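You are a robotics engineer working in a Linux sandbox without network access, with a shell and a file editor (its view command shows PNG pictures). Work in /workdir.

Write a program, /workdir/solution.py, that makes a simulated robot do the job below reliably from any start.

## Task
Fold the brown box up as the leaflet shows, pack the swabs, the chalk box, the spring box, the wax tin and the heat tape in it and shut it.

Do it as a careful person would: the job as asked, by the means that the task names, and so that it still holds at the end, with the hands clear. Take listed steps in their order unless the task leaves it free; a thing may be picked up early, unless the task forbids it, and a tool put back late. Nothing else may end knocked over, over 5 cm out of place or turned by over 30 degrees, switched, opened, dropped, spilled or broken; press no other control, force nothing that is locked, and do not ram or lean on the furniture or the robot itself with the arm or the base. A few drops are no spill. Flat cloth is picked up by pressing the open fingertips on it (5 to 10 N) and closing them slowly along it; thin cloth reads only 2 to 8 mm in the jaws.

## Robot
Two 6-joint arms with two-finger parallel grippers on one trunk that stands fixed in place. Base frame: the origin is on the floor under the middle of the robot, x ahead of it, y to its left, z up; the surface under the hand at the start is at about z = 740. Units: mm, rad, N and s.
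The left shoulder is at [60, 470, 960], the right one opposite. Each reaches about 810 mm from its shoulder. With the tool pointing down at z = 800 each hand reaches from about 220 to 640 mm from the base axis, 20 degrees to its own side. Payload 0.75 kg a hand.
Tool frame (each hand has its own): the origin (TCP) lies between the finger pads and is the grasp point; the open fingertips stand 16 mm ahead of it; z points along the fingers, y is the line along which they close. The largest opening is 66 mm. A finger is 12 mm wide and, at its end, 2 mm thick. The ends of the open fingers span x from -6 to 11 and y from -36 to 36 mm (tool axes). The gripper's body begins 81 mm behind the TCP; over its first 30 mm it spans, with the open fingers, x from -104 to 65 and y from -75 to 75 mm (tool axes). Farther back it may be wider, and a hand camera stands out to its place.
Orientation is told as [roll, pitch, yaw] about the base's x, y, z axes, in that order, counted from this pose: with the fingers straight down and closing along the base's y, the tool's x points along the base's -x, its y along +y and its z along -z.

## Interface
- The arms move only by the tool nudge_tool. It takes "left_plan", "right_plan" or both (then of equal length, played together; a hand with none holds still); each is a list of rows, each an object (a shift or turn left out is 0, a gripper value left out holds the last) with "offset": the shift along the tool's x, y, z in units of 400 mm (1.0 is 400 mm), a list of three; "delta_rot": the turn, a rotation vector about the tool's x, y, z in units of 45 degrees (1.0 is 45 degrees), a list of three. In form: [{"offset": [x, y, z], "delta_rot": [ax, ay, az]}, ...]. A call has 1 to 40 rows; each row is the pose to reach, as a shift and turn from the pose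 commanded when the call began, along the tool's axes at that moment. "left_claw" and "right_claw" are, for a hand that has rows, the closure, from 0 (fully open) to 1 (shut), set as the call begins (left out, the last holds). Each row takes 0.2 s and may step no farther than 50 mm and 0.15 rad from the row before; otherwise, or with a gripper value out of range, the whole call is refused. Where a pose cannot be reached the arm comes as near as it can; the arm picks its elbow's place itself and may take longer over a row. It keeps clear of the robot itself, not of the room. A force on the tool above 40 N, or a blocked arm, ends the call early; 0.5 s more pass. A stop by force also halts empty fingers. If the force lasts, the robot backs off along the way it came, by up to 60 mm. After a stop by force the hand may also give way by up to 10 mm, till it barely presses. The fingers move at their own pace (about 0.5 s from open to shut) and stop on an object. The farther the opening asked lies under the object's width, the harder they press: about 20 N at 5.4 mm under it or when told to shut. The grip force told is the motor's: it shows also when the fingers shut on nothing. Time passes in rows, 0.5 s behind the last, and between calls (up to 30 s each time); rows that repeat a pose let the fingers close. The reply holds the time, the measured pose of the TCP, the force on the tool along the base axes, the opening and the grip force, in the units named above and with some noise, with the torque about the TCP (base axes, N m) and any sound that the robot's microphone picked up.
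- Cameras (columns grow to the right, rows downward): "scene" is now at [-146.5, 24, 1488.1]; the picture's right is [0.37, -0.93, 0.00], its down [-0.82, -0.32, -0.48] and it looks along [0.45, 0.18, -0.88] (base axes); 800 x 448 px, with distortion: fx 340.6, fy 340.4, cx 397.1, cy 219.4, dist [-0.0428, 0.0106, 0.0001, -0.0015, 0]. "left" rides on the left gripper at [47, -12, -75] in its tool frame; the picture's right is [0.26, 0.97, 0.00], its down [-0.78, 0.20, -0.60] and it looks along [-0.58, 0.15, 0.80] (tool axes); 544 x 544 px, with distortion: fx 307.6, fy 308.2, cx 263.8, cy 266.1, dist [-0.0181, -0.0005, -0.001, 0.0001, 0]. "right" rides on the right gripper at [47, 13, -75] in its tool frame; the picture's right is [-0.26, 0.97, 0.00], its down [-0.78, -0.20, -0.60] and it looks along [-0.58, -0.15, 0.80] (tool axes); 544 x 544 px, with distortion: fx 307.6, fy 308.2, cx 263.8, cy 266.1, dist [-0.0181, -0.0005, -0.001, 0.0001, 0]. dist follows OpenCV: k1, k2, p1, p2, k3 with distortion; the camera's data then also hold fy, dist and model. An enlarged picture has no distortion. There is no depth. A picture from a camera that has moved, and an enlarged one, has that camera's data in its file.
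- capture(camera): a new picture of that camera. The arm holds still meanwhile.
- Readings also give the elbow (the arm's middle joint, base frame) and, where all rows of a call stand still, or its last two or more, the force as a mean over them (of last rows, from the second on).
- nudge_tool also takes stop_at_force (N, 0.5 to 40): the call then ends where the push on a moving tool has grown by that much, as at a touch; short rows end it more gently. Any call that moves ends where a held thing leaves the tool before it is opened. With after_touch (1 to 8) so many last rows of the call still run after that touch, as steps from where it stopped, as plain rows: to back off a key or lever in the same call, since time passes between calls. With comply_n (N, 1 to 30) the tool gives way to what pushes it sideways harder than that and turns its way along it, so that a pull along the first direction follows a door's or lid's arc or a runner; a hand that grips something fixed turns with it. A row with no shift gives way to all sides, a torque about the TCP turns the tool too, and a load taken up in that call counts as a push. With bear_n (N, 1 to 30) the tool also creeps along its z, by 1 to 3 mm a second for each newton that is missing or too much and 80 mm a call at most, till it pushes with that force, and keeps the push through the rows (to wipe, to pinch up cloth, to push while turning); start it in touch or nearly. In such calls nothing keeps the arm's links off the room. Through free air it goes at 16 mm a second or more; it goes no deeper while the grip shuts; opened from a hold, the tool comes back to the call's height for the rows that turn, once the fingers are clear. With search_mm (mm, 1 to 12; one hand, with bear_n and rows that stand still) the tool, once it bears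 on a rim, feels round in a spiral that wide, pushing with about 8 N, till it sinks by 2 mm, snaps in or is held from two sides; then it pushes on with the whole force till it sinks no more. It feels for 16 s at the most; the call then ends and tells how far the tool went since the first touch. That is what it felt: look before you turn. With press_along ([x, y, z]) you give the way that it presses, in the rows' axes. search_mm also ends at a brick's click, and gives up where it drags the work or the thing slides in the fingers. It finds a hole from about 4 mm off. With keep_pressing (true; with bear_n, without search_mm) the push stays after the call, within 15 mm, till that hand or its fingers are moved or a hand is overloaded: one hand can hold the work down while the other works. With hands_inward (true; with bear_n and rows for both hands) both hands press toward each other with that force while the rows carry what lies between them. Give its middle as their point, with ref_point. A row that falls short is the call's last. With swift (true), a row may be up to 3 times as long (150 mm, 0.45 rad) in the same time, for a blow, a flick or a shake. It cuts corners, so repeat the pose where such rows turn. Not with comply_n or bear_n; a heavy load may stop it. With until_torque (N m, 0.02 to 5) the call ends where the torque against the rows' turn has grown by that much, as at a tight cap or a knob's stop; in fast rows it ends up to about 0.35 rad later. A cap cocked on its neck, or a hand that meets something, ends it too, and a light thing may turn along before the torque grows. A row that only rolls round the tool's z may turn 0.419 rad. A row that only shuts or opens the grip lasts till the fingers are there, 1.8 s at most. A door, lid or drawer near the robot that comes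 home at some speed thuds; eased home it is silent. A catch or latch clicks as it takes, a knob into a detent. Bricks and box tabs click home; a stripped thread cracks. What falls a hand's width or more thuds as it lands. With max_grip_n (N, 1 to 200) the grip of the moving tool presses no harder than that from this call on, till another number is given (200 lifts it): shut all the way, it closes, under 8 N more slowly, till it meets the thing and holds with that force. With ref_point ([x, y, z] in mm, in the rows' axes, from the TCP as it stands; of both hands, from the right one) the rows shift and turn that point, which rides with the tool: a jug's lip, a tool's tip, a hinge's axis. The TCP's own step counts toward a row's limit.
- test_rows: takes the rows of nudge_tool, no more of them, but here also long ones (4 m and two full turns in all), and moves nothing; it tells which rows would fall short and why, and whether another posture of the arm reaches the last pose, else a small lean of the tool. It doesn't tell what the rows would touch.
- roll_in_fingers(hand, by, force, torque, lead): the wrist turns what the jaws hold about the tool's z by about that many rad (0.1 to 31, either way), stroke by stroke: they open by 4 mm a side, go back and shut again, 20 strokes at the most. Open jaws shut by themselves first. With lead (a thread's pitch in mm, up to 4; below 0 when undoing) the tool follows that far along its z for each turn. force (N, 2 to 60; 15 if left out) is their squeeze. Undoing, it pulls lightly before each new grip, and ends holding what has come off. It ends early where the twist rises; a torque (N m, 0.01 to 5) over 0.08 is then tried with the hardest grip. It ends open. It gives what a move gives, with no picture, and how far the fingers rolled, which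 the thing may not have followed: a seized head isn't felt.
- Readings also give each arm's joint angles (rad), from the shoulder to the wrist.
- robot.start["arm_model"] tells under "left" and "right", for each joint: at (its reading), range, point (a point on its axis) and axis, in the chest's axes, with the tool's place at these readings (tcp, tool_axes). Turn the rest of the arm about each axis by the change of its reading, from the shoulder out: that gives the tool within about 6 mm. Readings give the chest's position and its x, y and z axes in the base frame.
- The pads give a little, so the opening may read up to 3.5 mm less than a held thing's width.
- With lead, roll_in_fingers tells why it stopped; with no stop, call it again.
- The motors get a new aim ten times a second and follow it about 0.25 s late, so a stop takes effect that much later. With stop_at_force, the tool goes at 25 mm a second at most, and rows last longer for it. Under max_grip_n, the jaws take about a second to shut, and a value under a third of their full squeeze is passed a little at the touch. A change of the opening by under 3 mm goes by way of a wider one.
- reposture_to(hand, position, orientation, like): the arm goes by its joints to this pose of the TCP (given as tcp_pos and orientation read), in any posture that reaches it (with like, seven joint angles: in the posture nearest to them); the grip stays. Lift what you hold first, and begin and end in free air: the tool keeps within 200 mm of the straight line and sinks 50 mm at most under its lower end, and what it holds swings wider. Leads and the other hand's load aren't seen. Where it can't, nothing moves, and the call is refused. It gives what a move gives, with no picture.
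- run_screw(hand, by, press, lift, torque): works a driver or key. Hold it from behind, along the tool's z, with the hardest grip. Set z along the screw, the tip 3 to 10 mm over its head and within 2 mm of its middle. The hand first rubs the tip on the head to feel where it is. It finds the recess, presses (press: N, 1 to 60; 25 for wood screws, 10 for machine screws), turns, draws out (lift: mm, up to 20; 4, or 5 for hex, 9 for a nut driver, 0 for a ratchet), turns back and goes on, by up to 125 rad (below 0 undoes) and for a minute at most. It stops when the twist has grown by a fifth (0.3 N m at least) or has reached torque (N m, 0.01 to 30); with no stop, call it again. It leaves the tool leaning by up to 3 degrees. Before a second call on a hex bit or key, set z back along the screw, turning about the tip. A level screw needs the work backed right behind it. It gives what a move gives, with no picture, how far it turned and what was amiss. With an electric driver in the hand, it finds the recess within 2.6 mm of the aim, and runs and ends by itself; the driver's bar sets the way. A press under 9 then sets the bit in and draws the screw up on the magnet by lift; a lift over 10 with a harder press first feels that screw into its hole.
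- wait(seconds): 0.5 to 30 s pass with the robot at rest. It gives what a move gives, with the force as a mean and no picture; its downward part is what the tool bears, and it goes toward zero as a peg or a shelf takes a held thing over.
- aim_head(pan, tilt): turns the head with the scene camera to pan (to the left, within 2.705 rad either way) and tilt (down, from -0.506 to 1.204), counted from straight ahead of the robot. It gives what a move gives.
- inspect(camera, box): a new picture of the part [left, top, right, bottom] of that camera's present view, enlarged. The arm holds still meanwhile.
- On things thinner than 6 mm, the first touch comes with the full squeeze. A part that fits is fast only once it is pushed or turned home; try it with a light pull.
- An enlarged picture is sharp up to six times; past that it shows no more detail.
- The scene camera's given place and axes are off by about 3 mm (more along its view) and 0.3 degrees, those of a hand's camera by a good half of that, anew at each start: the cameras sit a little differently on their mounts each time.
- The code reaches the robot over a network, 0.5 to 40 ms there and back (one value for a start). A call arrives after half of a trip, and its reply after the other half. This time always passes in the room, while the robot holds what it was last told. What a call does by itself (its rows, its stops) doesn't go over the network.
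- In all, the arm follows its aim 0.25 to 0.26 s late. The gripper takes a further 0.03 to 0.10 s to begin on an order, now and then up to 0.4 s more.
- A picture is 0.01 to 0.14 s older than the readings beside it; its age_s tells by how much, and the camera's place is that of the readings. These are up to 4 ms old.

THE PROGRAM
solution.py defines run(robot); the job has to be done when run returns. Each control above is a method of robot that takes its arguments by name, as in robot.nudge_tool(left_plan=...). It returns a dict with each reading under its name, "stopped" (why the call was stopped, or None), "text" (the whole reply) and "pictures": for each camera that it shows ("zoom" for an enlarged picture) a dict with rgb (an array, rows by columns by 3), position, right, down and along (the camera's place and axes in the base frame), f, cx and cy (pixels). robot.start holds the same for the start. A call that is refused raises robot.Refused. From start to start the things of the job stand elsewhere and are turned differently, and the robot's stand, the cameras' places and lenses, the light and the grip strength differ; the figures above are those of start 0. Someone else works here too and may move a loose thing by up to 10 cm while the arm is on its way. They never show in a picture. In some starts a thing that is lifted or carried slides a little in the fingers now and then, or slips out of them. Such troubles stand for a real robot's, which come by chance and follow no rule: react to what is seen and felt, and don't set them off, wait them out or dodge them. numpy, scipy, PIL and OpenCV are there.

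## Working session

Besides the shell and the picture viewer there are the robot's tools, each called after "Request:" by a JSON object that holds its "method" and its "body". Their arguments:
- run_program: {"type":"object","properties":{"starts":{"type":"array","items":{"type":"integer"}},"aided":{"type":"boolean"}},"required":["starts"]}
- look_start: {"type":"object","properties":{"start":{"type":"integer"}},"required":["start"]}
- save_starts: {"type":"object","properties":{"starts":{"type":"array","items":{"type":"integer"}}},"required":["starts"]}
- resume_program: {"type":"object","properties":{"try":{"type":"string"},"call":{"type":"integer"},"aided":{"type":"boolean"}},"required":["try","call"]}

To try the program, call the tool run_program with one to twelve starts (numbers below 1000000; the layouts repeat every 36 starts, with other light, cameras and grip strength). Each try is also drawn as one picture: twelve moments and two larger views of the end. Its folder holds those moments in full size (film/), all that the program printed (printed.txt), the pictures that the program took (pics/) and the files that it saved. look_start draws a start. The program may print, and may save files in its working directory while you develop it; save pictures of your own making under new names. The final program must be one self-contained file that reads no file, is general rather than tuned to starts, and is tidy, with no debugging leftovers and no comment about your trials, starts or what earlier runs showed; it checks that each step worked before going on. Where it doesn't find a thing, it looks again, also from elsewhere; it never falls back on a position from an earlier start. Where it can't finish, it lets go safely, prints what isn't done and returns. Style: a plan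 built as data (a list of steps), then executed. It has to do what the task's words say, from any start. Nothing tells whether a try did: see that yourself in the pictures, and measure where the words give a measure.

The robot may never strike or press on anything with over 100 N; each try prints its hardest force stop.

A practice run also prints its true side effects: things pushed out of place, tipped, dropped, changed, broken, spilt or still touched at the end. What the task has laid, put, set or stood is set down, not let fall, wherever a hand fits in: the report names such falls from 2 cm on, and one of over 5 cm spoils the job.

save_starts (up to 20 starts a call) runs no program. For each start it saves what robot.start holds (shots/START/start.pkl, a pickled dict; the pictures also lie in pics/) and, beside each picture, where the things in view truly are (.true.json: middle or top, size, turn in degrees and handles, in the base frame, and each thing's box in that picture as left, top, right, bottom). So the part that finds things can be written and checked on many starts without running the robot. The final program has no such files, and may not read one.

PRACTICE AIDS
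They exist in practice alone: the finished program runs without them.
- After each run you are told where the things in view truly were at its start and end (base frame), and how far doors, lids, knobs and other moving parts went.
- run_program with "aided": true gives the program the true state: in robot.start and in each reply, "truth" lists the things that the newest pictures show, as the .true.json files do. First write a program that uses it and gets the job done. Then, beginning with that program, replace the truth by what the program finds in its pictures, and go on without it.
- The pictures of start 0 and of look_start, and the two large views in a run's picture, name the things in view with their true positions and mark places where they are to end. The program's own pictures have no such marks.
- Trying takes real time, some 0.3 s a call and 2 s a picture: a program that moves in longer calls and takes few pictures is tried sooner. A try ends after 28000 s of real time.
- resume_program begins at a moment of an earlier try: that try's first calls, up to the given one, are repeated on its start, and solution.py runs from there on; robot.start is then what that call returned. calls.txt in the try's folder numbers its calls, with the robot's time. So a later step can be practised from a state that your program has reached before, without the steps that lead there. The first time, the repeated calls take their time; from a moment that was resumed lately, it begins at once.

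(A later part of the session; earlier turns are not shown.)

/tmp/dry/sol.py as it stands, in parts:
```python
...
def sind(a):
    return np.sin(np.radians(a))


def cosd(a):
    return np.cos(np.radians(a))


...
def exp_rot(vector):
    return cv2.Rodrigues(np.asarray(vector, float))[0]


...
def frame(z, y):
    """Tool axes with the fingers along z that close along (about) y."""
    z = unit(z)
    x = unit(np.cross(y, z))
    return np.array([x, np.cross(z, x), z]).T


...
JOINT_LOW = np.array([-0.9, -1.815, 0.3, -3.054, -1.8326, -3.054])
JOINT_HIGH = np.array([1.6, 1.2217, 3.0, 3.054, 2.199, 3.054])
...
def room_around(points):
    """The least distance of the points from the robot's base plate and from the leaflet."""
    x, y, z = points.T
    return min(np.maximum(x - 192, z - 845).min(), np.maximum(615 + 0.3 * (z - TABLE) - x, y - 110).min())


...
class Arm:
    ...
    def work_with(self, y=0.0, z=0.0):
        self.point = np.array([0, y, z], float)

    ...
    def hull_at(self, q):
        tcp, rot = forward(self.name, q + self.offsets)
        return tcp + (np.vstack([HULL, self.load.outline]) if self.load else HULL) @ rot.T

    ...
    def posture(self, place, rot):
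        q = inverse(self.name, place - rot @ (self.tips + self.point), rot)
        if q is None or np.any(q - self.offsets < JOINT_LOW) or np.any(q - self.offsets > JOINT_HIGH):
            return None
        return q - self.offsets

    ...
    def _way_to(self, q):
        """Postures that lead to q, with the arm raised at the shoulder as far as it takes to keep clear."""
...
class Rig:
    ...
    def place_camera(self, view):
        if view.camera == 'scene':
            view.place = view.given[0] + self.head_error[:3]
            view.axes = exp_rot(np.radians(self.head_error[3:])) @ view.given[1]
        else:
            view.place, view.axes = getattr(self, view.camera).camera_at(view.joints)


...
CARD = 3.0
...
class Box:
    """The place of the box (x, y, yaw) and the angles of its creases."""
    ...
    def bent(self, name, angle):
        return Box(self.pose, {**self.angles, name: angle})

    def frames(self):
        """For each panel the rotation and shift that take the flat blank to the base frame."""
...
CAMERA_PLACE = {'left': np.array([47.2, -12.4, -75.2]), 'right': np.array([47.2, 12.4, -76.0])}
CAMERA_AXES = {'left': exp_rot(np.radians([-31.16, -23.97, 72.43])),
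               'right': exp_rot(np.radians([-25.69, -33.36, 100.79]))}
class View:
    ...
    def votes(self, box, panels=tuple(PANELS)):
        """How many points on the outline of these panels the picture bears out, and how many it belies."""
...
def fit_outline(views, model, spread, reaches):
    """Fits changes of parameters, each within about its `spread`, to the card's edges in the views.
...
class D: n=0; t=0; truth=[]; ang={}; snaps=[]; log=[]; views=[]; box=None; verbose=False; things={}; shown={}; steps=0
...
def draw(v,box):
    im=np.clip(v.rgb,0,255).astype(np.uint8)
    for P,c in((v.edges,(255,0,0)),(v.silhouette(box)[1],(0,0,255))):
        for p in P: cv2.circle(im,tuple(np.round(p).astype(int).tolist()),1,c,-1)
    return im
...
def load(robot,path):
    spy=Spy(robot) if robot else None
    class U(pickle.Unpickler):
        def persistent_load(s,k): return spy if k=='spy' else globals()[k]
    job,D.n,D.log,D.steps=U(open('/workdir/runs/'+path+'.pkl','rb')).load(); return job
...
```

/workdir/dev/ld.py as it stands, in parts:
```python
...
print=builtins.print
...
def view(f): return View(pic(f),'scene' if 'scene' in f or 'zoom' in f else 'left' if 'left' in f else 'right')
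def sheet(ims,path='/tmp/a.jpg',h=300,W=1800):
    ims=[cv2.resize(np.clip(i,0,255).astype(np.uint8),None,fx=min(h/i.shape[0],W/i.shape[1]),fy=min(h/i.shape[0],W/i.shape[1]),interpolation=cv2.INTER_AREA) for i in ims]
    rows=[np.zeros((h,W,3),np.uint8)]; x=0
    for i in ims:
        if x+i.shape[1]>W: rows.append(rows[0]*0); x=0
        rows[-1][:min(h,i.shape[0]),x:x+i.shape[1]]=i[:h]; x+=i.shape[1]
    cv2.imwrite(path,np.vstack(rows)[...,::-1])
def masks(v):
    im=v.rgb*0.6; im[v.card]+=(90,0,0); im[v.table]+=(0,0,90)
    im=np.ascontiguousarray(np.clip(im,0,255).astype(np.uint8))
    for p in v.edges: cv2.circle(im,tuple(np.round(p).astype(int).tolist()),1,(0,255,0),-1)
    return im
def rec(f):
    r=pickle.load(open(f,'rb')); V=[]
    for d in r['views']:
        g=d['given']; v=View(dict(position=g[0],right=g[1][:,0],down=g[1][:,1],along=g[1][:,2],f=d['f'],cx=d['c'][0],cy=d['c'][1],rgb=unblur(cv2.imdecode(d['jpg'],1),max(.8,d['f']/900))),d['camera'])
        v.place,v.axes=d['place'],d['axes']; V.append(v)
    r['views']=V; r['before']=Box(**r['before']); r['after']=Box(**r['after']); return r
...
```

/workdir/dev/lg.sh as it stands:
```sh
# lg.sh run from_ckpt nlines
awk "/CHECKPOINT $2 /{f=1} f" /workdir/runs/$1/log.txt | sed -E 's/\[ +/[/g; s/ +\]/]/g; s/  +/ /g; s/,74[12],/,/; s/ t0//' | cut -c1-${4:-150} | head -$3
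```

Request:
{"method": "run_program", "body": {"starts": [8,9,10,11,12,13], "aided": true}}

```text
start 8: the program ran to its end; ended at 969 s after 541 calls; force stops 0; side effects: none; picture: runs/081_start8/film.png
truly, at the start (base frame, mm): brown box middle [422.0, -317.0, 741.0], turned 176.0 degrees; swabs middle [343.0, -36.0, 750.0], turned -30.0 degrees; brown box inside top [422.0, -319.0, 743.0], turned 176.0 degrees; chalk box middle [309.0, 163.0, 749.0], turned -45.0 degrees; spring box middle [551.0, -2.0, 750.0], turned 159.0 degrees; wax tin middle [405.0, 63.0, 750.0], turned -137.0 degrees; heat tape middle [603.0, -103.0, 749.0], turned 129.0 degrees; brown box front wall middle [430.0, -196.0, 741.0], turned to -0.0 degrees (shut 90.0, open 0.0); brown box right side middle [292.0, -309.0, 741.0], turned to 0.0 degrees (shut 90.0, open 0.0); brown box wall top middle [432.0, -169.0, 741.0], turned to -0.0 degrees (shut 90.0, open 0.0); brown box left side middle [553.0, -325.0, 741.0], turned to 0.0 degrees (shut 90.0, open 0.0); brown box back wall middle [415.0, -438.0, 741.0], turned to -0.0 degrees (shut 90.0, open 0.0); brown box inner wall middle [433.0, -142.0, 741.0], turned to 0.0 degrees (shut 90.0, open 0.0); brown box right front ear middle [300.0, -187.0, 741.0], turned to -0.0 degrees (shut 90.0, open 0.0); brown box left front ear middle [560.0, -203.0, 741.0], turned to -0.0 degrees (shut 90.0, open 0.0); brown box right back ear middle [285.0, -429.0, 741.0], turned to 0.0 degrees (shut 90.0, open 0.0)
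truly, at the end (base frame, mm): brown box inside top [378.0, -28.0, 743.0], turned -179.0 degrees; cross bar middle [352.0, 505.0, 749.0], turned 1.0 degrees; baby sleeve middle [371.0, 573.0, 746.0], turned -91.0 degrees; spacer block middle [525.0, 508.0, 751.0], turned -3.0 degrees; box leaflet middle [704.0, -464.0, 873.0], turned -85.0 degrees
truly, parts that move: brown box front wall turns from 90 (shut) to 0 (open) degrees: -0 at the start, -1.6 to 90.6 on the way, 89.4 at the end; brown box right side turns from 90 (shut) to 0 (open) degrees: 0 at the start, 0 to 151.9 on the way, 89.5 at the end; brown box wall top turns from 90 (shut) to 0 (open) degrees: -0 at the start, -0.2 to 97.7 on the way, 91.6 at the end; brown box left side turns from 90 (shut) to 0 (open) degrees: 0 at the start, 0 to 150.2 on the way, 89.4 at the end; brown box back wall turns from 90 (shut) to 0 (open) degrees: -0 at the start, -1.5 to 25.8 on the way, 25.8 at the end; brown box inner wall turns from 90 (shut) to 0 (open) degrees: 0 at the start, 0 to 110.1 on the way, 87.6 at the end; brown box right front ear turns from 90 (shut) to 0 (open) degrees: -0 at the start, -41.7 to 154.4 on the way, 89.6 at the end; brown box left front ear turns from 90 (shut) to 0 (open) degrees: -0 at the start, -34 to 150.4 on the way, 89.6 at the end
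DONE B378,-26,741,1 t0

start 9: the program ran to its end; ended at 949 s after 532 calls; force stops 0; side effects: none; picture: runs/081_start9/film.png
truly, at the start (base frame, mm): brown box middle [380.0, -268.0, 741.0], turned 156.0 degrees; swabs middle [442.0, 50.0, 750.0], turned -43.0 degrees; brown box inside top [379.0, -270.0, 743.0], turned 156.0 degrees; chalk box middle [307.0, 12.0, 749.0], turned -157.0 degrees; spring box middle [336.0, 114.0, 750.0], turned 171.0 degrees; wax tin middle [516.0, -37.0, 750.0], turned -173.0 degrees; heat tape middle [458.0, 189.0, 749.0], turned -35.0 degrees; brown box back wall middle [331.0, -379.0, 741.0], turned to -0.0 degrees (shut 90.0, open 0.0); brown box left side middle [499.0, -321.0, 741.0], turned to 0.0 degrees (shut 90.0, open 0.0); brown box front wall middle [429.0, -158.0, 741.0], turned to -0.0 degrees (shut 90.0, open 0.0); brown box right side middle [260.0, -216.0, 741.0], turned to 0.0 degrees (shut 90.0, open 0.0); brown box left back ear middle [450.0, -431.0, 741.0], turned to 0.0 degrees (shut 90.0, open 0.0); brown box wall top middle [440.0, -133.0, 741.0], turned to -0.0 degrees (shut 90.0, open 0.0); brown box right back ear middle [212.0, -326.0, 741.0], turned to 0.0 degrees (shut 90.0, open 0.0); brown box left front ear middle [549.0, -209.0, 741.0], turned to -0.0 degrees (shut 90.0, open 0.0); brown box inner wall middle [450.0, -108.0, 741.0], turned to 0.0 degrees (shut 90.0, open 0.0)
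truly, at the end (base frame, mm): brown box middle [385.0, -27.0, 741.0], turned 179.0 degrees; brown box inside top [385.0, -29.0, 743.0], turned 179.0 degrees; cross bar middle [352.0, 505.0, 749.0], turned 1.0 degrees; baby sleeve middle [371.0, 573.0, 746.0], turned -91.0 degrees; spacer block middle [525.0, 508.0, 751.0], turned -3.0 degrees; box leaflet middle [704.0, -299.0, 873.0], turned -94.0 degrees
truly, parts that move: brown box back wall turns from 90 (shut) to 0 (open) degrees: -0 at the start, -1.5 to 30.7 on the way, 26.7 at the end; brown box left side turns from 90 (shut) to 0 (open) degrees: 0 at the start, 0 to 149.9 on the way, 89.4 at the end; brown box front wall turns from 90 (shut) to 0 (open) degrees: -0 at the start, -2.1 to 90.6 on the way, 89.4 at the end; brown box right side turns from 90 (shut) to 0 (open) degrees: 0 at the start, 0 to 151.3 on the way, 89.5 at the end; brown box left back ear turns from 90 (shut) to 0 (open) degrees: 0 at the start, -33.3 to 152.7 on the way, 90.1 at the end; brown box wall top turns from 90 (shut) to 0 (open) degrees: -0 at the start, -0.2 to 97.9 on the way, 89.6 at the end; brown box right back ear turns from 90 (shut) to 0 (open) degrees: 0 at the start, -40.1 to 154.6 on the way, 89.9 at the end; brown box left front ear turns from 90 (shut) to 0 (open) degrees: -0 at the start, -32.8 to 150.9 on the way, 89.6 at the end
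Could not press its tabs into the slots: a move ended early: out of reach.
Could not fold in the near wing: a move ended early: out of reach.
DONE B385,-27,741,-1 t0

start 10: the program ran to its end; ended at 1237 s after 718 calls; force stops 1, the hardest at 40 N; side effects: none; picture: runs/081_start10/film.png
truly, at the start (base frame, mm): brown box middle [392.0, -155.0, 741.0], turned 154.0 degrees; swabs middle [303.0, 113.0, 750.0], turned 82.0 degrees; brown box inside top [391.0, -157.0, 743.0], turned 154.0 degrees; chalk box middle [502.0, 268.0, 749.0], turned -59.0 degrees; spring box middle [607.0, 93.0, 750.0], turned 20.0 degrees; wax tin middle [324.0, 290.0, 750.0], turned 26.0 degrees; heat tape middle [444.0, 150.0, 749.0], turned -72.0 degrees; brown box right side middle [274.0, -97.0, 741.0], turned to 0.0 degrees (shut 90.0, open 0.0); brown box right front ear middle [329.0, 12.0, 741.0], turned to -0.0 degrees (shut 90.0, open 0.0); brown box front wall middle [445.0, -47.0, 741.0], turned to -0.0 degrees (shut 90.0, open 0.0); brown box wall top middle [457.0, -22.0, 741.0], turned to -0.0 degrees (shut 90.0, open 0.0); brown box right back ear middle [221.0, -205.0, 741.0], turned to 0.0 degrees (shut 90.0, open 0.0); brown box inner wall middle [469.0, 2.0, 741.0], turned to 0.0 degrees (shut 90.0, open 0.0); brown box back wall middle [338.0, -263.0, 741.0], turned to -0.0 degrees (shut 90.0, open 0.0); brown box left side middle [509.0, -213.0, 741.0], turned to 0.0 degrees (shut 90.0, open 0.0); brown box left front ear middle [563.0, -103.0, 741.0], turned to -0.0 degrees (shut 90.0, open 0.0)
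truly, at the end (base frame, mm): brown box middle [392.0, -29.0, 741.0], turned 179.0 degrees; swabs middle [388.0, -9.0, 753.0], turned 96.0 degrees; chalk box middle [445.0, 4.0, 752.0], turned -1.0 degrees; heat tape middle [332.0, -2.0, 752.0], turned -58.0 degrees; cross bar middle [352.0, 705.0, 749.0], turned 1.0 degrees; spacer block middle [525.0, 708.0, 751.0], turned -3.0 degrees; baby sleeve middle [371.0, 773.0, 746.0], turned -91.0 degrees; brown box back wall middle [389.0, -129.0, 766.0], turned to 83.9 degrees (shut 90.0, open 0.0)
truly, parts that move: brown box right side turns from 90 (shut) to 0 (open) degrees: 0 at the start, 0 to 152.5 on the way, 89.6 at the end; brown box right front ear turns from 90 (shut) to 0 (open) degrees: -0 at the start, -43.5 to 154.3 on the way, 89.6 at the end; brown box front wall turns from 90 (shut) to 0 (open) degrees: -0 at the start, -2.3 to 90.6 on the way, 89.4 at the end; brown box wall top turns from 90 (shut) to 0 (open) degrees: -0 at the start, -0.3 to 97.9 on the way, 92.5 at the end; brown box right back ear turns from 90 (shut) to 0 (open) degrees: 0 at the start, -44 to 155.6 on the way, 89.9 at the end; brown box inner wall turns from 90 (shut) to 0 (open) degrees: 0 at the start, 0 to 109.4 on the way, 86.6 at the end; brown box back wall turns from 90 (shut) to 0 (open) degrees: -0 at the start, -0.7 to 90.2 on the way, 83.9 at the end; brown box left side turns from 90 (shut) to 0 (open) degrees: 0 at the start, 0 to 150.5 on the way, 89.6 at the end
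Could not find the flat box and calibrate the arms on it: the pictures from the left hand do not fit the flat box.
Could not find the flat box and calibrate the arms on it: the pictures from the left hand do not fit the flat box.
Could not find the flat box and calibrate the arms on it: the pictures from the left hand do not fit the flat box.
Could not roll it over: a move ended early: stopped in row 21 (right hand): the force on the tool passed its limit at 40 N (the readings are from afte
Could not press its tabs into the slots: a move ended early: out of reach.
Could not shut the lid: the flap does not go inside the front wall.
Could not shut the lid: the wings do not go inside the side walls.
Could not shut the lid: the wings do not go inside the side walls.
Could not shut the lid: the wings do not go inside the side walls.
FAILED 25 shut the lid B392,-29,741,-1 t0 nS=90 fS=90 FW=90 BW=90 WT=93 IW=86 fF=90 lid=67 flap=77 nW=88 fW=88

start 11: the program ran to its end; ended at 727 s after 428 calls; force stops 4, the hardest at 41 N; side effects: none; picture: runs/081_start11/film.png
truly, at the start (base frame, mm): brown box middle [444.0, -95.0, 741.0], turned -165.0 degrees; swabs middle [378.0, 301.0, 750.0], turned -83.0 degrees; brown box inside top [444.0, -96.0, 743.0], turned -165.0 degrees; chalk box middle [659.0, 253.0, 749.0], turned 72.0 degrees; spring box middle [495.0, 238.0, 750.0], turned -179.0 degrees; wax tin middle [432.0, 168.0, 750.0], turned -118.0 degrees; heat tape middle [327.0, 157.0, 749.0], turned 78.0 degrees; brown box right front ear middle [287.0, -9.0, 741.0], turned to -0.0 degrees (shut 90.0, open 0.0); brown box right side middle [317.0, -128.0, 741.0], turned to 0.0 degrees (shut 90.0, open 0.0); brown box front wall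 middle [413.0, 22.0, 741.0], turned to -0.0 degrees (shut 90.0, open 0.0); brown box wall top middle [406.0, 49.0, 741.0], turned to -0.0 degrees (shut 90.0, open 0.0); brown box inner wall middle [400.0, 74.0, 741.0], turned to 0.0 degrees (shut 90.0, open 0.0); brown box right back ear middle [348.0, -244.0, 741.0], turned to 0.0 degrees (shut 90.0, open 0.0); brown box left front ear middle [539.0, 57.0, 741.0], turned to -0.0 degrees (shut 90.0, open 0.0); brown box back wall middle [475.0, -212.0, 741.0], turned to -0.0 degrees (shut 90.0, open 0.0); brown box left side middle [570.0, -62.0, 741.0], turned to 0.0 degrees (shut 90.0, open 0.0)
truly, at the end (base frame, mm): brown box middle [397.0, -43.0, 741.0], turned 172.0 degrees; swabs middle [378.0, 301.0, 750.0], turned -83.0 degrees; brown box inside top [397.0, -45.0, 743.0], turned 172.0 degrees; chalk box middle [659.0, 253.0, 749.0], turned 72.0 degrees; spring box middle [495.0, 238.0, 750.0], turned -179.0 degrees; wax tin middle [432.0, 168.0, 750.0], turned -118.0 degrees; heat tape middle [327.0, 157.0, 749.0], turned 78.0 degrees; brown box lid flap middle [351.0, -387.0, 742.0], turned to 0.0 degrees (shut 90.0, open 0.0); brown box lid middle [366.0, -277.0, 741.0], turned to 0.0 degrees (shut 90.0, open 0.0); brown box left lid wing middle [485.0, -297.0, 742.0], turned to 0.5 degrees (shut 90.0, open 0.0); cross bar middle [402.0, 705.0, 749.0], turned 1.0 degrees; brown box right lid wing middle [245.0, -264.0, 742.0], turned to 0.4 degrees (shut 90.0, open 0.0); spacer block middle [575.0, 708.0, 751.0], turned -3.0 degrees; baby sleeve middle [421.0, 773.0, 746.0], turned -91.0 degrees; brown box back wall middle [381.0, -163.0, 741.0], turned to -0.0 degrees (shut 90.0, open 0.0); brown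 box left back ear middle [464.0, -146.0, 766.0], turned to 90.4 degrees (shut 90.0, open 0.0)
truly, parts that move: brown box right front ear turns from 90 (shut) to 0 (open) degrees: -0 at the start, -35.6 to 154.6 on the way, 89.5 at the end; brown box right side turns from 90 (shut) to 0 (open) degrees: 0 at the start, 0 to 150.3 on the way, 88.2 at the end; brown box front wall turns from 90 (shut) to 0 (open) degrees: -0 at the start, -1.1 to 91.1 on the way, 51.7 at the end; brown box wall top turns from 90 (shut) to 0 (open) degrees: -0 at the start, -12.8 to 98 on the way, 9.2 at the end; brown box inner wall turns from 90 (shut) to 0 (open) degrees: 0 at the start, 0 to 110.8 on the way, 37.2 at the end; brown box right back ear turns from 90 (shut) to 0 (open) degrees: 0 at the start, -36.1 to 155.2 on the way, 89.9 at the end; brown box left front ear turns from 90 (shut) to 0 (open) degrees: -0 at the start, -33 to 151.3 on the way, 89.4 at the end; brown box back wall turns from 90 (shut) to 0 (open) degrees: -0 at the start, -0.7 to 1.6 on the way, -0 at the end
Could not roll it over: a move ended early: stopped in row 2 (right hand): the force on the tool passed its limit at 40 N (the readings are from after
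Could not roll it over: a move ended early: stopped in row 4 (left hand): the force on the tool passed its limit at 40 N (the readings are from after 
Could not press its tabs into the slots: the tabs have not clicked home.
Could not press its tabs into the slots: the box does not look as it should.
Could not press its tabs into the slots: a move ended early: stopped in row 1 (right hand): the force on the tool passed its limit at 40 N (the readin
Could not press its tabs into the slots: a move ended early: stopped in row 4 (right hand): the force on the tool passed its limit at 41 N (the readin
FAILED 13 press its tabs into the slots B380,-24,742,-22 t0 nS=88 fS=88 FW=88 WT=-9 IW=17 nF=90 fF=89 nB=90 fB=90

start 12: the program ran to its end; ended at 921 s after 506 calls; force stops 0; side effects: none; picture: runs/081_start12/film.png
truly, at the start (base frame, mm): brown box middle [416.0, -222.0, 741.0], turned 164.0 degrees; swabs middle [539.0, 92.0, 750.0], turned -127.0 degrees; brown box inside top [416.0, -224.0, 743.0], turned 164.0 degrees; chalk box middle [483.0, 249.0, 749.0], turned 98.0 degrees; spring box middle [317.0, 44.0, 750.0], turned 140.0 degrees; wax tin middle [321.0, 155.0, 750.0], turned -134.0 degrees; heat tape middle [419.0, 76.0, 749.0], turned -173.0 degrees; brown box right side middle [291.0, -186.0, 741.0], turned to 0.0 degrees (shut 90.0, open 0.0); brown box right front ear middle [324.0, -69.0, 741.0], turned to -0.0 degrees (shut 90.0, open 0.0); brown box front wall middle [449.0, -106.0, 741.0], turned to -0.0 degrees (shut 90.0, open 0.0); brown box wall top middle [457.0, -80.0, 741.0], turned to -0.0 degrees (shut 90.0, open 0.0); brown box right back ear middle [258.0, -302.0, 741.0], turned to 0.0 degrees (shut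 90.0, open 0.0); brown box inner wall middle [464.0, -54.0, 741.0], turned to 0.0 degrees (shut 90.0, open 0.0); brown box back wall middle [383.0, -338.0, 741.0], turned to -0.0 degrees (shut 90.0, open 0.0); brown box left side middle [542.0, -258.0, 741.0], turned to 0.0 degrees (shut 90.0, open 0.0); brown box left front ear middle [575.0, -140.0, 741.0], turned to -0.0 degrees (shut 90.0, open 0.0)
truly, at the end (base frame, mm): brown box middle [381.0, -36.0, 741.0], turned -180.0 degrees; brown box inside top [381.0, -37.0, 743.0], turned -180.0 degrees; cross bar middle [352.0, 605.0, 749.0], turned 1.0 degrees; spacer block middle [525.0, 608.0, 751.0], turned -3.0 degrees; baby sleeve middle [371.0, 673.0, 746.0], turned -91.0 degrees
truly, parts that move: brown box right side turns from 90 (shut) to 0 (open) degrees: 0 at the start, 0 to 154.4 on the way, 90.1 at the end; brown box right front ear turns from 90 (shut) to 0 (open) degrees: -0 at the start, -52.2 to 154.7 on the way, 89.6 at the end; brown box front wall turns from 90 (shut) to 0 (open) degrees: -0 at the start, -3.6 to 90.6 on the way, 89.4 at the end; brown box wall top turns from 90 (shut) to 0 (open) degrees: -0 at the start, -0.3 to 98.1 on the way, 88.1 at the end; brown box right back ear turns from 90 (shut) to 0 (open) degrees: 0 at the start, -52.7 to 154.3 on the way, 90.1 at the end; brown box inner wall turns from 90 (shut) to 0 (open) degrees: 0 at the start, 0 to 109.8 on the way, 91.1 at the end; brown box back wall turns from 90 (shut) to 0 (open) degrees: -0 at the start, -1.7 to 32.3 on the way, 20.4 at the end; brown box left side turns from 90 (shut) to 0 (open) degrees: 0 at the start, 0 to 149.8 on the way, 89.4 at the end
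Could not fold in the near wing: a move ended early: out of reach.
DONE B381,-36,741,0 t0

start 13: the program ran to its end; ended at 915 s after 518 calls; force stops 1, the hardest at 40 N; side effects: none; picture: runs/081_start13/film.png
truly, at the start (base frame, mm): brown box middle [414.0, -277.0, 741.0], turned 176.0 degrees; swabs middle [604.0, 98.0, 750.0], turned -171.0 degrees; brown box inside top [414.0, -279.0, 743.0], turned 176.0 degrees; chalk box middle [398.0, 175.0, 749.0], turned 17.0 degrees; spring box middle [578.0, -7.0, 750.0], turned 85.0 degrees; wax tin middle [380.0, 258.0, 750.0], turned -140.0 degrees; heat tape middle [413.0, 39.0, 749.0], turned -27.0 degrees; brown box right side middle [284.0, -269.0, 741.0], turned to 0.0 degrees (shut 90.0, open 0.0); brown box front wall middle [422.0, -157.0, 741.0], turned to -0.0 degrees (shut 90.0, open 0.0); brown box right front ear middle [292.0, -146.0, 741.0], turned to -0.0 degrees (shut 90.0, open 0.0); brown box wall top middle [424.0, -129.0, 741.0], turned to -0.0 degrees (shut 90.0, open 0.0); brown box inner wall middle [426.0, -103.0, 741.0], turned to 0.0 degrees (shut 90.0, open 0.0); brown box back wall middle [406.0, -398.0, 741.0], turned to -0.0 degrees (shut 90.0, open 0.0); brown box right back ear middle [276.0, -389.0, 741.0], turned to 0.0 degrees (shut 90.0, open 0.0); brown box left side middle [544.0, -286.0, 741.0], turned to 0.0 degrees (shut 90.0, open 0.0); brown box left front ear middle [552.0, -164.0, 741.0], turned to -0.0 degrees (shut 90.0, open 0.0)
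truly, at the end (base frame, mm): brown box middle [375.0, -28.0, 741.0], turned -178.0 degrees; brown box inside top [375.0, -30.0, 743.0], turned -178.0 degrees; cross bar middle [402.0, 555.0, 749.0], turned 1.0 degrees; baby sleeve middle [421.0, 623.0, 746.0], turned -91.0 degrees; spacer block middle [575.0, 558.0, 751.0], turned -3.0 degrees
truly, parts that move: brown box right side turns from 90 (shut) to 0 (open) degrees: 0 at the start, 0 to 153.7 on the way, 89.8 at the end; brown box front wall turns from 90 (shut) to 0 (open) degrees: -0 at the start, -1.1 to 90.6 on the way, 89.4 at the end; brown box right front ear turns from 90 (shut) to 0 (open) degrees: -0 at the start, -47.8 to 155.1 on the way, 89.6 at the end; brown box wall top turns from 90 (shut) to 0 (open) degrees: -0 at the start, -0.2 to 97.9 on the way, 87.3 at the end; brown box inner wall turns from 90 (shut) to 0 (open) degrees: 0 at the start, 0 to 108.8 on the way, 91.8 at the end; brown box back wall turns from 90 (shut) to 0 (open) degrees: -0 at the start, -1 to 27.4 on the way, 27.3 at the end; brown box right back ear turns from 90 (shut) to 0 (open) degrees: 0 at the start, -48.2 to 153.2 on the way, 90 at the end; brown box left side turns from 90 (shut) to 0 (open) degrees: 0 at the start, 0 to 150.6 on the way, 89.8 at the end
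Could not roll it over: a move ended early: stopped in row 2 (right hand): the force on the tool passed its limit at 40 N (the readings are from after
DONE B375,-28,741,2 t0
```

```bash
cd /workdir; cat > dev/ctx.sh <<'E'
# ctx.sh run pattern before after [nth]
sed -E 's/\[ +/[/g; s/ +\]/]/g; s/  +/ /g; s/,74[12],/,/; s/ t0//' /workdir/runs/$1/log.txt | grep -v "park+" | grep -m${5:-1} -B$3 -A$4 "$2" | tail -$(($3+$4+1)) | cut -c1-${W:-135}
E
sh dev/ctx.sh 081_start13 "passed its limit" 6 0; echo; sh dev/ctx.sh 081_start10 "passed its limit" 4 0; echo; sh dev/ctx.sh 081_start11 "passed its limit" 5 0; grep -h "slide_box" runs/081_start{8,9,12}/log.txt | sed -E 's/  +/ /g' | cut -c1-100
```

```text
269 476 track [380.6 -38.3 -0.8] fw=42/44 wt=-1/1 iw=4/1 [297 8] [23 1] | B380,-35,0 
270 478 roll_front+14 l e [-1.2 0.8 -1.3] z51.9 w 49.8 F [-4 4 3] B380,-35,0 
271 479 roll_front+14 l e [-0.3 0.2 -1.] z52.1 w 49.8 F [-7 5 4] B380,-35,0 
272 482 roll_front+15 l e [1.5 1.4 0.5] z84.0 w 49.3 F [-8 11 3] B380,-35,0 FW=90 WT=9 IW=7
273 485 roll_front+16 l e [2.1 -0.7 1.2] z44.0 w 49.8 F [-6 11 6] B380,-35,0 WT=91 IW=12 nF=93 fF=93
274 487 roll_front+18 l e [-3.1 -4. -1.8] z12.4 w 51.0 F [-6 2 7] B380,-35,0 WT=98 IW=58
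!! 275 stopped in row 2 (right hand): the force on the tool passed its limit at 40 N (the reading []

414 683 track [415. -212.3 -0.1] fw=46/46 wt=0/1 [375 11] [122 6] | B418,-213,-1 
415 686 raise_front+24 l e [1.2 0.1 2.] z111.6 w 65.9 F [11 -5 -6] B418,-213,-1 
CHECKPOINT c12 415 686 B418,-213,-1 nS=90 fS=88 FW=46 nF=90 fF=90 nB=91 fB=91
416 687 slide_box+11 r e [0. -0. 0.2] z5.5 w 35.8 F [0 0 13] B418,-213,-1 
!! 417 stopped in row 21 (right hand): the force on the tool passed its limit at 40 N (the readin []

266 464 track [377.5 -38.3 0.7] fw=42/43 wt=2/1 iw=1/1 [302 11] [27 8] | B386,-36,1 
267 467 roll_front+14 l e [0.5 0. -0.3] z51.8 w 49.9 F [-6 5 4] B386,-36,1 
268 470 roll_front+15 l e [2.3 0.9 0.5] z84.2 w 49.2 F [-8 10 3] B386,-36,1 FW=91 WT=10 IW=8
269 473 roll_front+16 l e [2.3 -1.2 1.6] z44.5 w 49.9 F [-6 10 6] B386,-36,1 WT=89 IW=12 fF=93
270 475 roll_front+18 l e [-3.6 -2.8 -2.9] z11.4 w 50.8 F [-1 -1 7] B386,-36,1 WT=98 IW=58
!! 271 stopped in row 2 (right hand): the force on the tool passed its limit at 40 N (the reading []
321 579 slide_box+11 r e [ 0.2 -0. 0.4] z6.3 w 36.0 F [2 0 8] B413,-211,741,1 t0 
322 584 slide_box+12 r e [ 7. -4.7 1.3] z7.3 w 35.8 F [ -4 -12 17] B391,-43,741,-1 t0 FW=44
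323 584 slide_box+14 r e [ 0.1 -0.2 -0.1] z7.1 w 35.8 F [-2 2 15] B391,-43,741,-1 t0 
325 586 slide_box+11 r e [-0.1 -0.3 0.2] z7.4 w 36.2 F [0 0 7] B391,-43,741,-1 t0 
326 587 slide_box+12 r e [-2.4 0.6 0.3] z7.5 w 35.6 F [ 7 3 -3] B380,-35,741,0 t0 
327 588 slide_box+14 r e [-0.2 -0. -0.5] z7.0 w 35.6 F [-3 -2 19] B379,-35,741,0 t0 
294 530 slide_box+11 r e [0.6 0.1 0.3] z6.5 w 35.8 F [-6 -1 12] B427,-210,741,1 t0 
295 535 slide_box+12 r e [ 7.2 -5.4 0.4] z6.6 w 35.8 F [-2 -9 17] B396,-54,741,0 t0 FW=43
296 536 slide_box+14 r e [ 0.1 -0.3 -0.2] z6.4 w 35.8 F [-4 -1 17] B396,-54,741,0 t0 
298 538 slide_box+11 r e [ 0.1 -0.1 0.2] z6.8 w 35.8 F [-1 -1 10] B397,-54,741,0 t0 
299 539 slide_box+12 r e [ 7.2 -4.8 -0. ] z6.6 w 35.8 F [-2 -8 15] B393,-43,741,-1 t0 
300 540 slide_box+14 r e [-0. -0.4 -0.1] z6.4 w 35.8 F [-1 1 14] B393,-43,741,-1 t0 
282 517 slide_box+11 r e [0.1 0.1 0.2] z6.1 w 35.9 F [-2 1 10] B421,-216,741,1 t0 
283 522 slide_box+12 r e [ 6.8 -5.4 1.2] z7.1 w 36.3 F [ -4 -12 18] B388,-51,741,1 t0 FW=42
284 523 slide_box+14 r e [-0.5 -0.4 -0.1] z7.0 w 36.3 F [-2 0 16] B387,-51,741,1 t0 
286 524 slide_box+11 r e [-0.4 -0.4 -0.1] z6.9 w 36.3 F [-4 -2 10] B387,-51,741,1 t0 
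287 525 slide_box+12 r e [-1.6 -1. 0. ] z7.1 w 35.9 F [9 1 4] B379,-43,741,1 t0 
288 526 slide_box+14 r e [-0.3 0.2 -0.3] z6.8 w 36.3 F [ 4 4 14] B379,-42,741,1 t0 
```

```bash
cd /workdir; sh dev/ctx.sh 081_start10 "passed its limit" 0 2; echo; sh dev/ctx.sh 081_start9 "out of reach" 4 1; sh dev/ctx.sh 081_start10 "Could not press" 5 0;  sh dev/ctx.sh 081_start12 "Could not fold" 5 0; sh dev/ctx.sh 081_start9 "Could not fold" 4 0; grep -h '^!!' runs/081_start{9,10,12}/log.txt | grep -i "short\|reach" | cut -c1-300
```

```text
!! 417 stopped in row 21 (right hand): the force on the tool passed its limit at 40 N (the readin []
417 692 slide_box+12 r e [0. 0. 0.] z6.8 w 35.8 F [-3 -2 2] B396,-52,0 FW=43
Could not roll it over: a move ended early: stopped in row 21 (right hand): the force on the tool passed its limit at 40 N (the reading

322 573 seat_tabs+17 r e [0.7 -0.2 0.] z53.0 w 0.0 F [2 10 20] B395,-45,-2 
!! 323 None ['heard: click, click']
323 574 seat_tabs+18 l e [2.7 -0.5 3.1] z12.1 w 9.0 F [-4 6 8] B395,-45,-2 WT=83 IW=98
324 575 seat_tabs+19 l e [-0.9 -0.9 -1.5] z7.5 w 30.1 F [-1 3 2] B395,-45,-2 WT=85 IW=94
!! 325 None ['right hand out of reach, approached as far as the arm can: row 3 (row 3: the arm would meet the other arm; short by 10.0 
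325 576 seat_tabs+20 r e [0. 0. 0.] z71.0 w 0.0 F [5 18 -5] B394,-48,-2 
!! 458 None ['heard: click, click']
458 754 seat_tabs+18 l e [4.5 -1.5 0.5] z9.5 w 9.0 F [-1 5 4] B388,-46,-1 WT=82 IW=99
459 756 seat_tabs+19 l e [2.7 -2.4 0.] z9.0 w 29.8 F [-2 5 3] B388,-46,-1 WT=86 IW=93
!! 460 None ['right hand out of reach, approached as far as the arm can: row 3 (row 3: the arm would meet the other arm; short by 6.0 m
460 757 seat_tabs+20 r e [0. 0. 0.] z72.0 w 0.0 F [4 18 -4] B384,-51,0 
Could not press its tabs into the slots: a move ended early: out of reach.
346 630 fold_in+23 r e [0. -0.4 -1.6] z223.7 w 30.0 F [1 1 -7] B374,-41,-1 
348 630 track [371.5 -38. -1.1] bw=31/nan l=-0/nan f=0/1 fw=90/89 [383 7] [141 3] | B374,-41,-1 
CHECKPOINT c16 348 630 B374,-41,-1 nS=90 fS=89 FW=90 WT=88 IW=93 nB=90 fB=90 fW=89
!! 349 None ["right hand out of reach, approached as far as the arm can: row 16 (row 16: the arm would meet the robot's body; short by 
349 634 fold_in+12 r e [0. 0. 0.] z154.1 w 65.9 F [7 -5 -3] B374,-41,-1 
Could not fold in the near wing: a move ended early: out of reach.
370 662 track [371. -36.4 -0.9] bw=30/nan l=0/nan f=-10/1 fw=91/89 [326 11] [136 3] | B379,-36,-1 
CHECKPOINT c16 370 662 B379,-36,-1 nS=90 fS=89 FW=90 WT=87 IW=94 nF=90 fF=90 fW=89
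!! 371 None ["right hand out of reach, approached as far as the arm can: row 17 (row 17: the arm would meet the robot's body; short by 
371 666 fold_in+12 r e [0. 0. 0.] z149.5 w 65.9 F [6 -2 -2] B379,-36,-1 
Could not fold in the near wing: a move ended early: out of reach.
!! 325 None ['right hand out of reach, approached as far as the arm can: row 3 (row 3: the arm would meet the other arm; short by 10.0 mm and 0.017 rad)']
!! 326 None ['right hand out of reach, approached as far as the arm can: row 1 (row 1: the arm would meet the other arm; short by 24.0 mm and 0.07 rad)']
!! 371 None ["right hand out of reach, approached as far as the arm can: row 17 (row 17: the arm would meet the robot's body; short by 3.0 mm and 0.017 rad)"]
!! 460 None ['right hand out of reach, approached as far as the arm can: row 3 (row 3: the arm would meet the other arm; short by 6.0 mm and 0.0 rad)']
!! 461 None ['right hand out of reach, approached as far as the arm can: row 1 (row 1: the arm would meet the other arm; short by 32.0 mm and 0.087 rad)']
!! 349 None ["right hand out of reach, approached as far as the arm can: row 16 (row 16: the arm would meet the robot's body; short by 6.0 mm and 0.035 rad)"]
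```

```bash
cd /workdir/dev; cat > t5.py <<'E'
from ld import *
for ck in('081_start12/c16','081_start9/c16'):
  job=load(None,ck); arm=job.right; arm.work_with(); name='near wing'; spot=(-132,-293)
  for pointing in(75,82,88):
    def pose(angle, back=0):
        rot, shift = job.box.bent(name, angle).frames()[name]
        along = rot @ (cosd(pointing), sind(pointing), 0)
        return rot @ np.r_[spot, CARD / 2] + shift - back * along, frame(along, cosd(pointing) * rot[:, 2])
    Q=[arm.posture(*p) for p in [pose(20,70),pose(20,50),pose(20),pose(65),pose(110),pose(63,110)]]
    print(pointing,[None if q is None else (round(room_around(arm.hull_at(q))),int(np.degrees(np.minimum(q-JOINT_LOW,JOINT_HIGH-q).min())),int(np.minimum(q-JOINT_LOW,JOINT_HIGH-q).argmin())) for q in Q])
    if Q[0] is not None:
        w=arm._way_to(Q[0]); H=arm.hull_at(Q[0]); print('   way',[round(room_around(arm.hull_at(q))) for q in w[8:]],'q',np.degrees(Q[0]).round(),'minx',H[H[:,0].argmin()])
E
python t5.py; cd ..; grep -B1 -A3 "Could not find" runs/081_start10/log.txt | head -3 | cut -c1-150; W=150 sh dev/ctx.sh 081_start10 "the flap does not" 12 0;  sh dev/lg.sh 081_start10 c17 40 120 | grep "flap=\|CHECK"
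```

```text
75 [(19, 4, 2), (14, 3, 2), (0, 3, 2), (17, 14, 2), (33, 26, 2), (82, 19, 2)]
   way [104, 83, 70, 51, 38, 31, 24, 20, 19] q [-25. -23. 167.  64.  65. -39.] minx [ 113.6 -544.7 1010.9]
82 [(20, 10, 2), (16, 9, 2), (2, 8, 2), (18, 14, 2), (21, 23, 2), (69, 20, 2)]
   way [114, 94, 75, 62, 49, 37, 28, 23, 20] q [-25. -13. 162.  61.  68. -41.] minx [ 144.3 -434.5  944.1]
88 [(23, 15, 2), (18, 14, 2), (3, 12, 2), (19, 15, 2), (17, 21, 2), (64, 22, 2)]
   way [122, 104, 87, 72, 61, 48, 37, 29, 23] q [-23.  -5. 156.  59.  71. -41.] minx [ 161.1 -444.9  942.9]
75 [(17, 5, 2), (14, 4, 2), (-2, 4, 2), (17, 14, 2), (29, 26, 2), (78, 19, 2)]
   way [102, 84, 65, 53, 37, 27, 22, 18, 17] q [-26. -20. 167.  65.  63. -40.] minx [ 115.6 -546.9 1005.2]
82 [(17, 11, 2), (16, 10, 2), (0, 9, 2), (19, 15, 2), (23, 23, 2), (69, 21, 2)]
   way [110, 94, 77, 61, 48, 38, 28, 21, 17] q [-25. -10. 161.  62.  66. -41.] minx [ 145.7 -435.7  939.8]
88 [(24, 16, 2), (14, 14, 2), (-1, 13, 2), (15, 16, 2), (19, 21, 2), (60, 23, 2)]
   way [123, 105, 89, 74, 61, 49, 39, 30, 24] q [-23.  -3. 156.  60.  69. -41.] minx [ 162.5 -446.   938.5]
46 68 park+5 r e [-0.7 -0.7 -0.7] z301.1 w 65.9 F [10  0  3] B392,-155,741,-26 t0 
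Could not find the flat box and calibrate the arms on it: the pictures from the left hand do not fit the flat box.
47 71 draw_back+5 r e [-0.1  0.6  0.3] z304.4 w 65.9 F [ 1  1 -6] B392,-155,741,-26 t0 
643 1062 track [384.3 -48.4 -0.] bw=25/nan l=4/nan [352 26] [82 12] | B390,-50,-1 
644 1065 shut_lid+19 l e [-0.1 0.2 -0.] z58.0 w 65.9 F [-6 7 5] B390,-50,-1 
645 1067 shut_lid+19 l e [-1.6 -0.9 0.7] z53.7 w 65.9 F [1 -3 20] B390,-49,-1 
646 1068 shut_lid+19 l e [0.1 0. -0.5] z53.2 w 65.9 F [4 -3 21] B390,-49,0 WT=89 IW=90
647 1069 shut_lid+20 l e [0. 0.3 -0.4] z53.3 w 65.9 F [-4 2 13] B390,-49,0 
648 1073 shut_lid+24 r e [1.4 1. 0.9] z90.1 w 65.9 F [2 -1 5] B390,-49,0 
649 1076 shut_lid+25 r e [-0.7 -0.9 -0.2] z51.0 w 65.9 F [3 -1 4] B390,-49,0 
650 1080 shut_lid+26 r e [1.9 -0.1 0.6] z190.3 w 65.9 F [-4 -8 0] B390,-49,0 lid=10
651 1085 shut_lid+27 r e [2.4 -0.9 0.9] z132.1 w 65.9 F [-7 -7 5] B390,-49,0 lid=55 nW=97
652 1088 shut_lid+30 r e [3. -1.9 2.] z130.6 w 65.9 F [-5 -8 1] B390,-49,0 nW=87
653 1090 shut_lid+31 l e [0.7 -3.1 -2.8] z97.2 w 65.9 F [9 -8 -8] B388,-40,0 lid=53
654 1093 shut_lid+33 r e [3.5 3.7 10.8] z79.3 w 65.0 F [-6 -12 20] B391,-31,-2 lid=78
Could not shut the lid: the flap does not go inside the front wall.
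CHECKPOINT c17 523 871 B387,-45,0 nS=90 fS=90 FW=90 WT=87 IW=94 nF=90 fF=90 nW=62
529 880 fold_in+15 r e [0.8 -0. -1.5] z134.5 w 2.2 F [-6 0 4] B387,-45,0 flap=18
530 884 fold_in+17 r e [-1.6 2. 2.7] z127.8 w 2.2 F [-3 -5 9] B386,-46,0 lid=16 flap=134
532 894 fold_in+20 r e [-0.7 1.6 1.9] z140.6 w 1.9 F [8 8 -4] B386,-46,0 lid=4 flap=78
CHECKPOINT c18 536 898 B386,-46,0 nS=90 fS=90 FW=90 WT=87 IW=94 nF=90 fF=90 lid=3 flap=78
540 909 flatten_flap+16 r e [-0.4 0.7 0.2] z128.5 w 49.9 F [2 -1 4] B386,-46,0 flap=80
CHECKPOINT c19 546 917 B386,-46,0 nS=90 fS=90 FW=90 WT=87 IW=94 nF=90 fF=90 flap=78
CHECKPOINT c20 549 922 B387,-47,0 nS=90 fS=90 FW=89 WT=86 IW=93 nF=90 fF=90 flap=78
```

```bash
cd /workdir; sh dev/lg.sh 081_start10 c17 40 130 | sed -n '11,25p'; for r in 081_start8 081_start9 081_start12 081_start13 079_start1 079_start2 079_start4 079_start5 079_start7; do echo -n "$r: "; awk '/CHECKPOINT c18 /{f=1} /CHECKPOINT c19 /{f=0} f' runs/$r/log.txt | grep "flatten_flap+1[678]" | sed -E 's/.* w ([0-9.]+) F.* t[0-9]+/w\1/' | tr '\n' '|'; echo; done
```

```text
536 898 track [379.6 -41. -0.1] bw=33/nan l=-1/3 f=78/78 [265 9] [102 18] | B386,-46,0 
CHECKPOINT c18 536 898 B386,-46,0 nS=90 fS=90 FW=90 WT=87 IW=94 nF=90 fF=90 lid=3 flap=78
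537 901 flatten_flap+13 r e [-0.7 0.1 -0.5] z207.9 w 30.1 F [7 7 0] B386,-46,0 
538 905 flatten_flap+14 r e [-0.9 0.8 -1.] z186.0 w 49.9 F [-1 2 3] B386,-46,0 
539 907 flatten_flap+15 r e [-1. -0.1 -0.1] z156.8 w 49.9 F [-6 0 3] B386,-46,0 
540 909 flatten_flap+16 r e [-0.4 0.7 0.2] z128.5 w 49.9 F [2 -1 4] B386,-46,0 flap=80
541 910 flatten_flap+17 r e [-0.8 -0.2 -1.3] z127.0 w 34.6 F [-2 1 3] B386,-46,0 lid=-1
543 914 flatten_flap+19 r e [-1.2 -0. -1.6] z126.7 w 50.6 F [-2 0 4] B386,-46,0 
544 917 flatten_flap+20 r e [-0.6 -0.2 -0.6] z184.2 w 50.6 F [0 1 -9] B386,-46,0 lid=1
546 917 track [378.2 -43.8 0.3] bw=26/nan l=2/1 f=79/78 [307 18] [147 35] | B386,-46,0 
CHECKPOINT c19 546 917 B386,-46,0 nS=90 fS=90 FW=90 WT=87 IW=94 nF=90 fF=90 flap=78
547 919 release_front+4 l e [4.8 -2.1 2.8] z12.8 w 8.3 F [3 -5 -6] B387,-48,747,0 
548 920 release_front+5 l e [4.6 -2.5 3.3] z13.3 w 26.2 F [0 0 -6] B387,-47,0 
549 922 lift_off+1 l e [2. -1.8 3.5] z103.5 w 26.2 F [0 -1 -7] B387,-47,0 
CHECKPOINT c20 549 922 B387,-47,0 nS=90 fS=90 FW=89 WT=86 IW=93 nF=90 fF=90 flap=78
081_start8: w49.9 lid=-1 flap=129|w4.9 lid=1 flap=172|
081_start9: w49.9 flap=132|w4.5 lid=1 flap=172|
081_start12: w50.0 flap=127|w4.4 lid=9 flap=172|
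081_start13: w49.8 flap=128|w4.5 flap=172|
079_start1: w49.8 flap=130|w4.5 lid=1 flap=172|
079_start2: w49.9 flap=129|w4.6 lid=5 flap=172|
079_start4: w49.9 flap=129|w4.9 flap=172|
079_start5: w50.1 flap=129|w4.2 lid=1 flap=172|
079_start7: w49.8 flap=128|w4.3 lid=7 flap=172|
```

```bash
cd /workdir/dev; python - <<'E'
from ld import *
ims=[]
for n in (536,546):
    r=rec('/workdir/runs/081_start10/tr%03d.pkl'%n)
    ims+= [draw(v,r['after']) for v in r['views']]
P=sorted(glob.glob('/workdir/runs/081_start10/pics/*_left.png'))[1:7]
ims+=[masks(view(p)) for p in P]
j=load(None,'081_start10/c1'); print(np.degrees(j.left.offsets),np.degrees(j.right.offsets),j.head_error,j.left.tips,j.right.tips)
sheet(ims,h=290,W=1750)
E
```

```text
[-0.9 -0.4  0.3  1.1  3.5  1.5] [-0.   0.1 -0.   0.8  1.4  1.7] [-3.1  1.  -2.8 -0.2  0.   0.5] [ 3.8 -0.1 15.6] [ 3.8 -1.  15.6]
```

View /tmp/a.jpg

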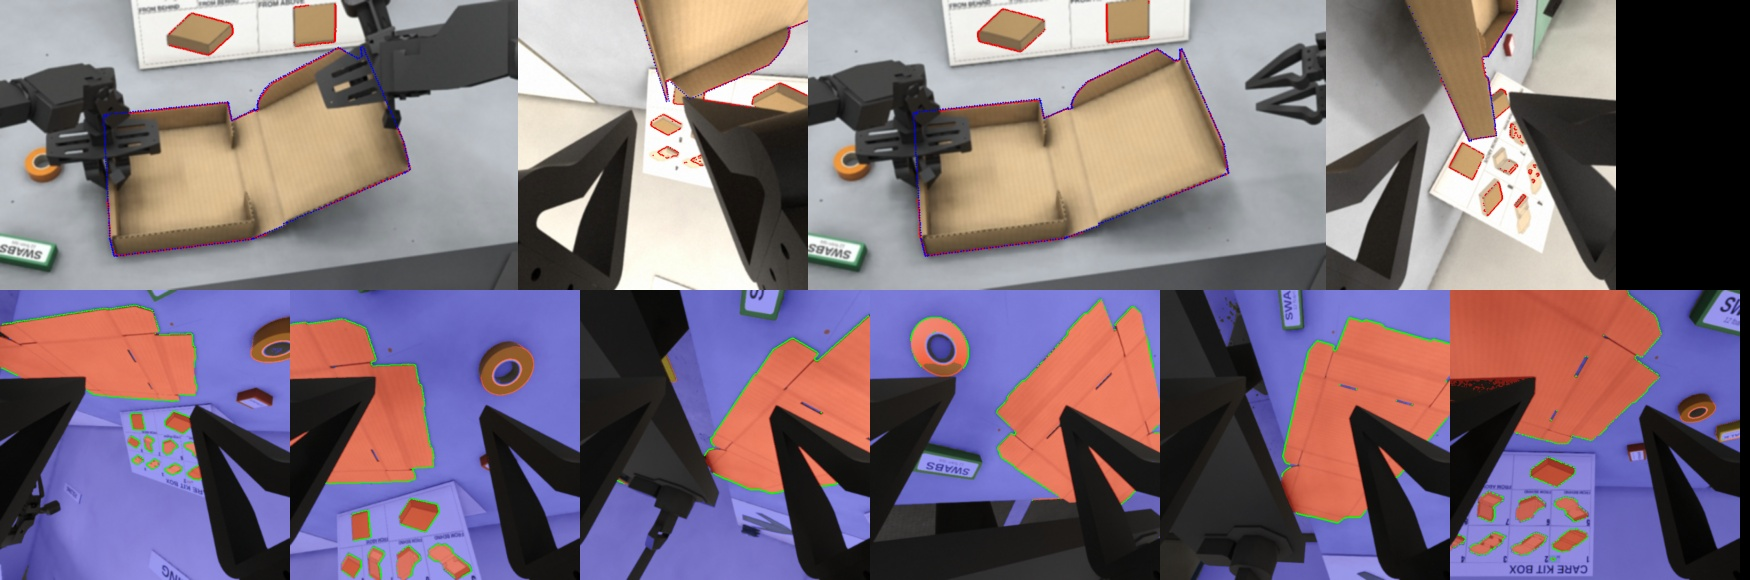

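```bash
cd /workdir/dev; cat > cal.py <<'E'
from ld import *
def setup(run,attempt=0):
    job=load(None,run+'/c1'); R='/workdir/runs/'+run
    calls=[l.split() for l in open(R+'/calls.txt') if l[0].isdigit()]
    nums=[int(c[0]) for c in calls if c[3] in('capture','inspect')]
    P=[p for p in sorted(glob.glob(R+'/pics/*.png')) if '/000_' not in p]
    views=[]
    for n,p in list(zip(nums,P))[15*attempt+2:15*attempt+15]:
        v=view(p)
        if v.camera!='scene': v.joints=[l[2] for l in D.log if l[0]<n and l[1]==v.camera][-1]
        views.append(v)
    pose=job.box.pose; box=Box(pose+fit_outline(views[:1],lambda c:Box(pose+c),(10,10,3),(8,5,3,2,1)))
    def model(change):
        job.head_error = change[3:9]
        for hand, own in zip(job.arms, change[9:].reshape(2, 4, 3)):
            hand.offsets = np.radians(own[:2].ravel())
            hand.camera = CAMERA_PLACE[hand.name] + own[2], exp_rot(np.radians(own[3])) @ CAMERA_AXES[hand.name]
        for each in views: job.place_camera(each)
        return Box(box.pose + change[:3])
    return job,views,model
spread = [10, 10, 2] + [3] * 3 + [0.3] * 3 + ([2, 1, 1, 4, 3, 3] + [1.5, 1.5, 2] + [0.15] * 3) * 2
if __name__=='__main__':
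  for run in sys.argv[1:]:
    job,views,model=setup(run)
    b=model(fit_outline(views, model, spread, (20, 20, 14, 10, 7, 5, 3, 2, 1.5, 1, 1)))
    print(run,np.degrees(job.left.offsets),*[v.votes(b) for v in views])
  sheet([draw(v,b) for v in views[1:7]],h=400,W=1200)
E
python cal.py 081_start9 081_start11 081_start10
```

```text
081_start9 [-1.2  0.3 -0.6  2.1  3.4  1.2] [359   7] [179 160] [179   5] [275   3] [256   4] [296   4] [137   3] [164   5] [112   3] [136   5] [233   5] [204   5] [188   9]
081_start11 [ 0.3 -0.1  0.   0.1  2.   0.3] [538   7] [416  40] [267   8] [313   2] [220   8] [467   7] [288   1] [261  17] [137   7] [232   7] [226   9] [337   9] [160   9]
081_start10 [-1.  -0.4  0.1  1.1  3.6  1.3] [383   7] [129 206] [198   9] [243   7] [279  10] [399   9] [178   4] [238   8] [271  13] [159   3] [306   7] [246   5] [196  11]
```

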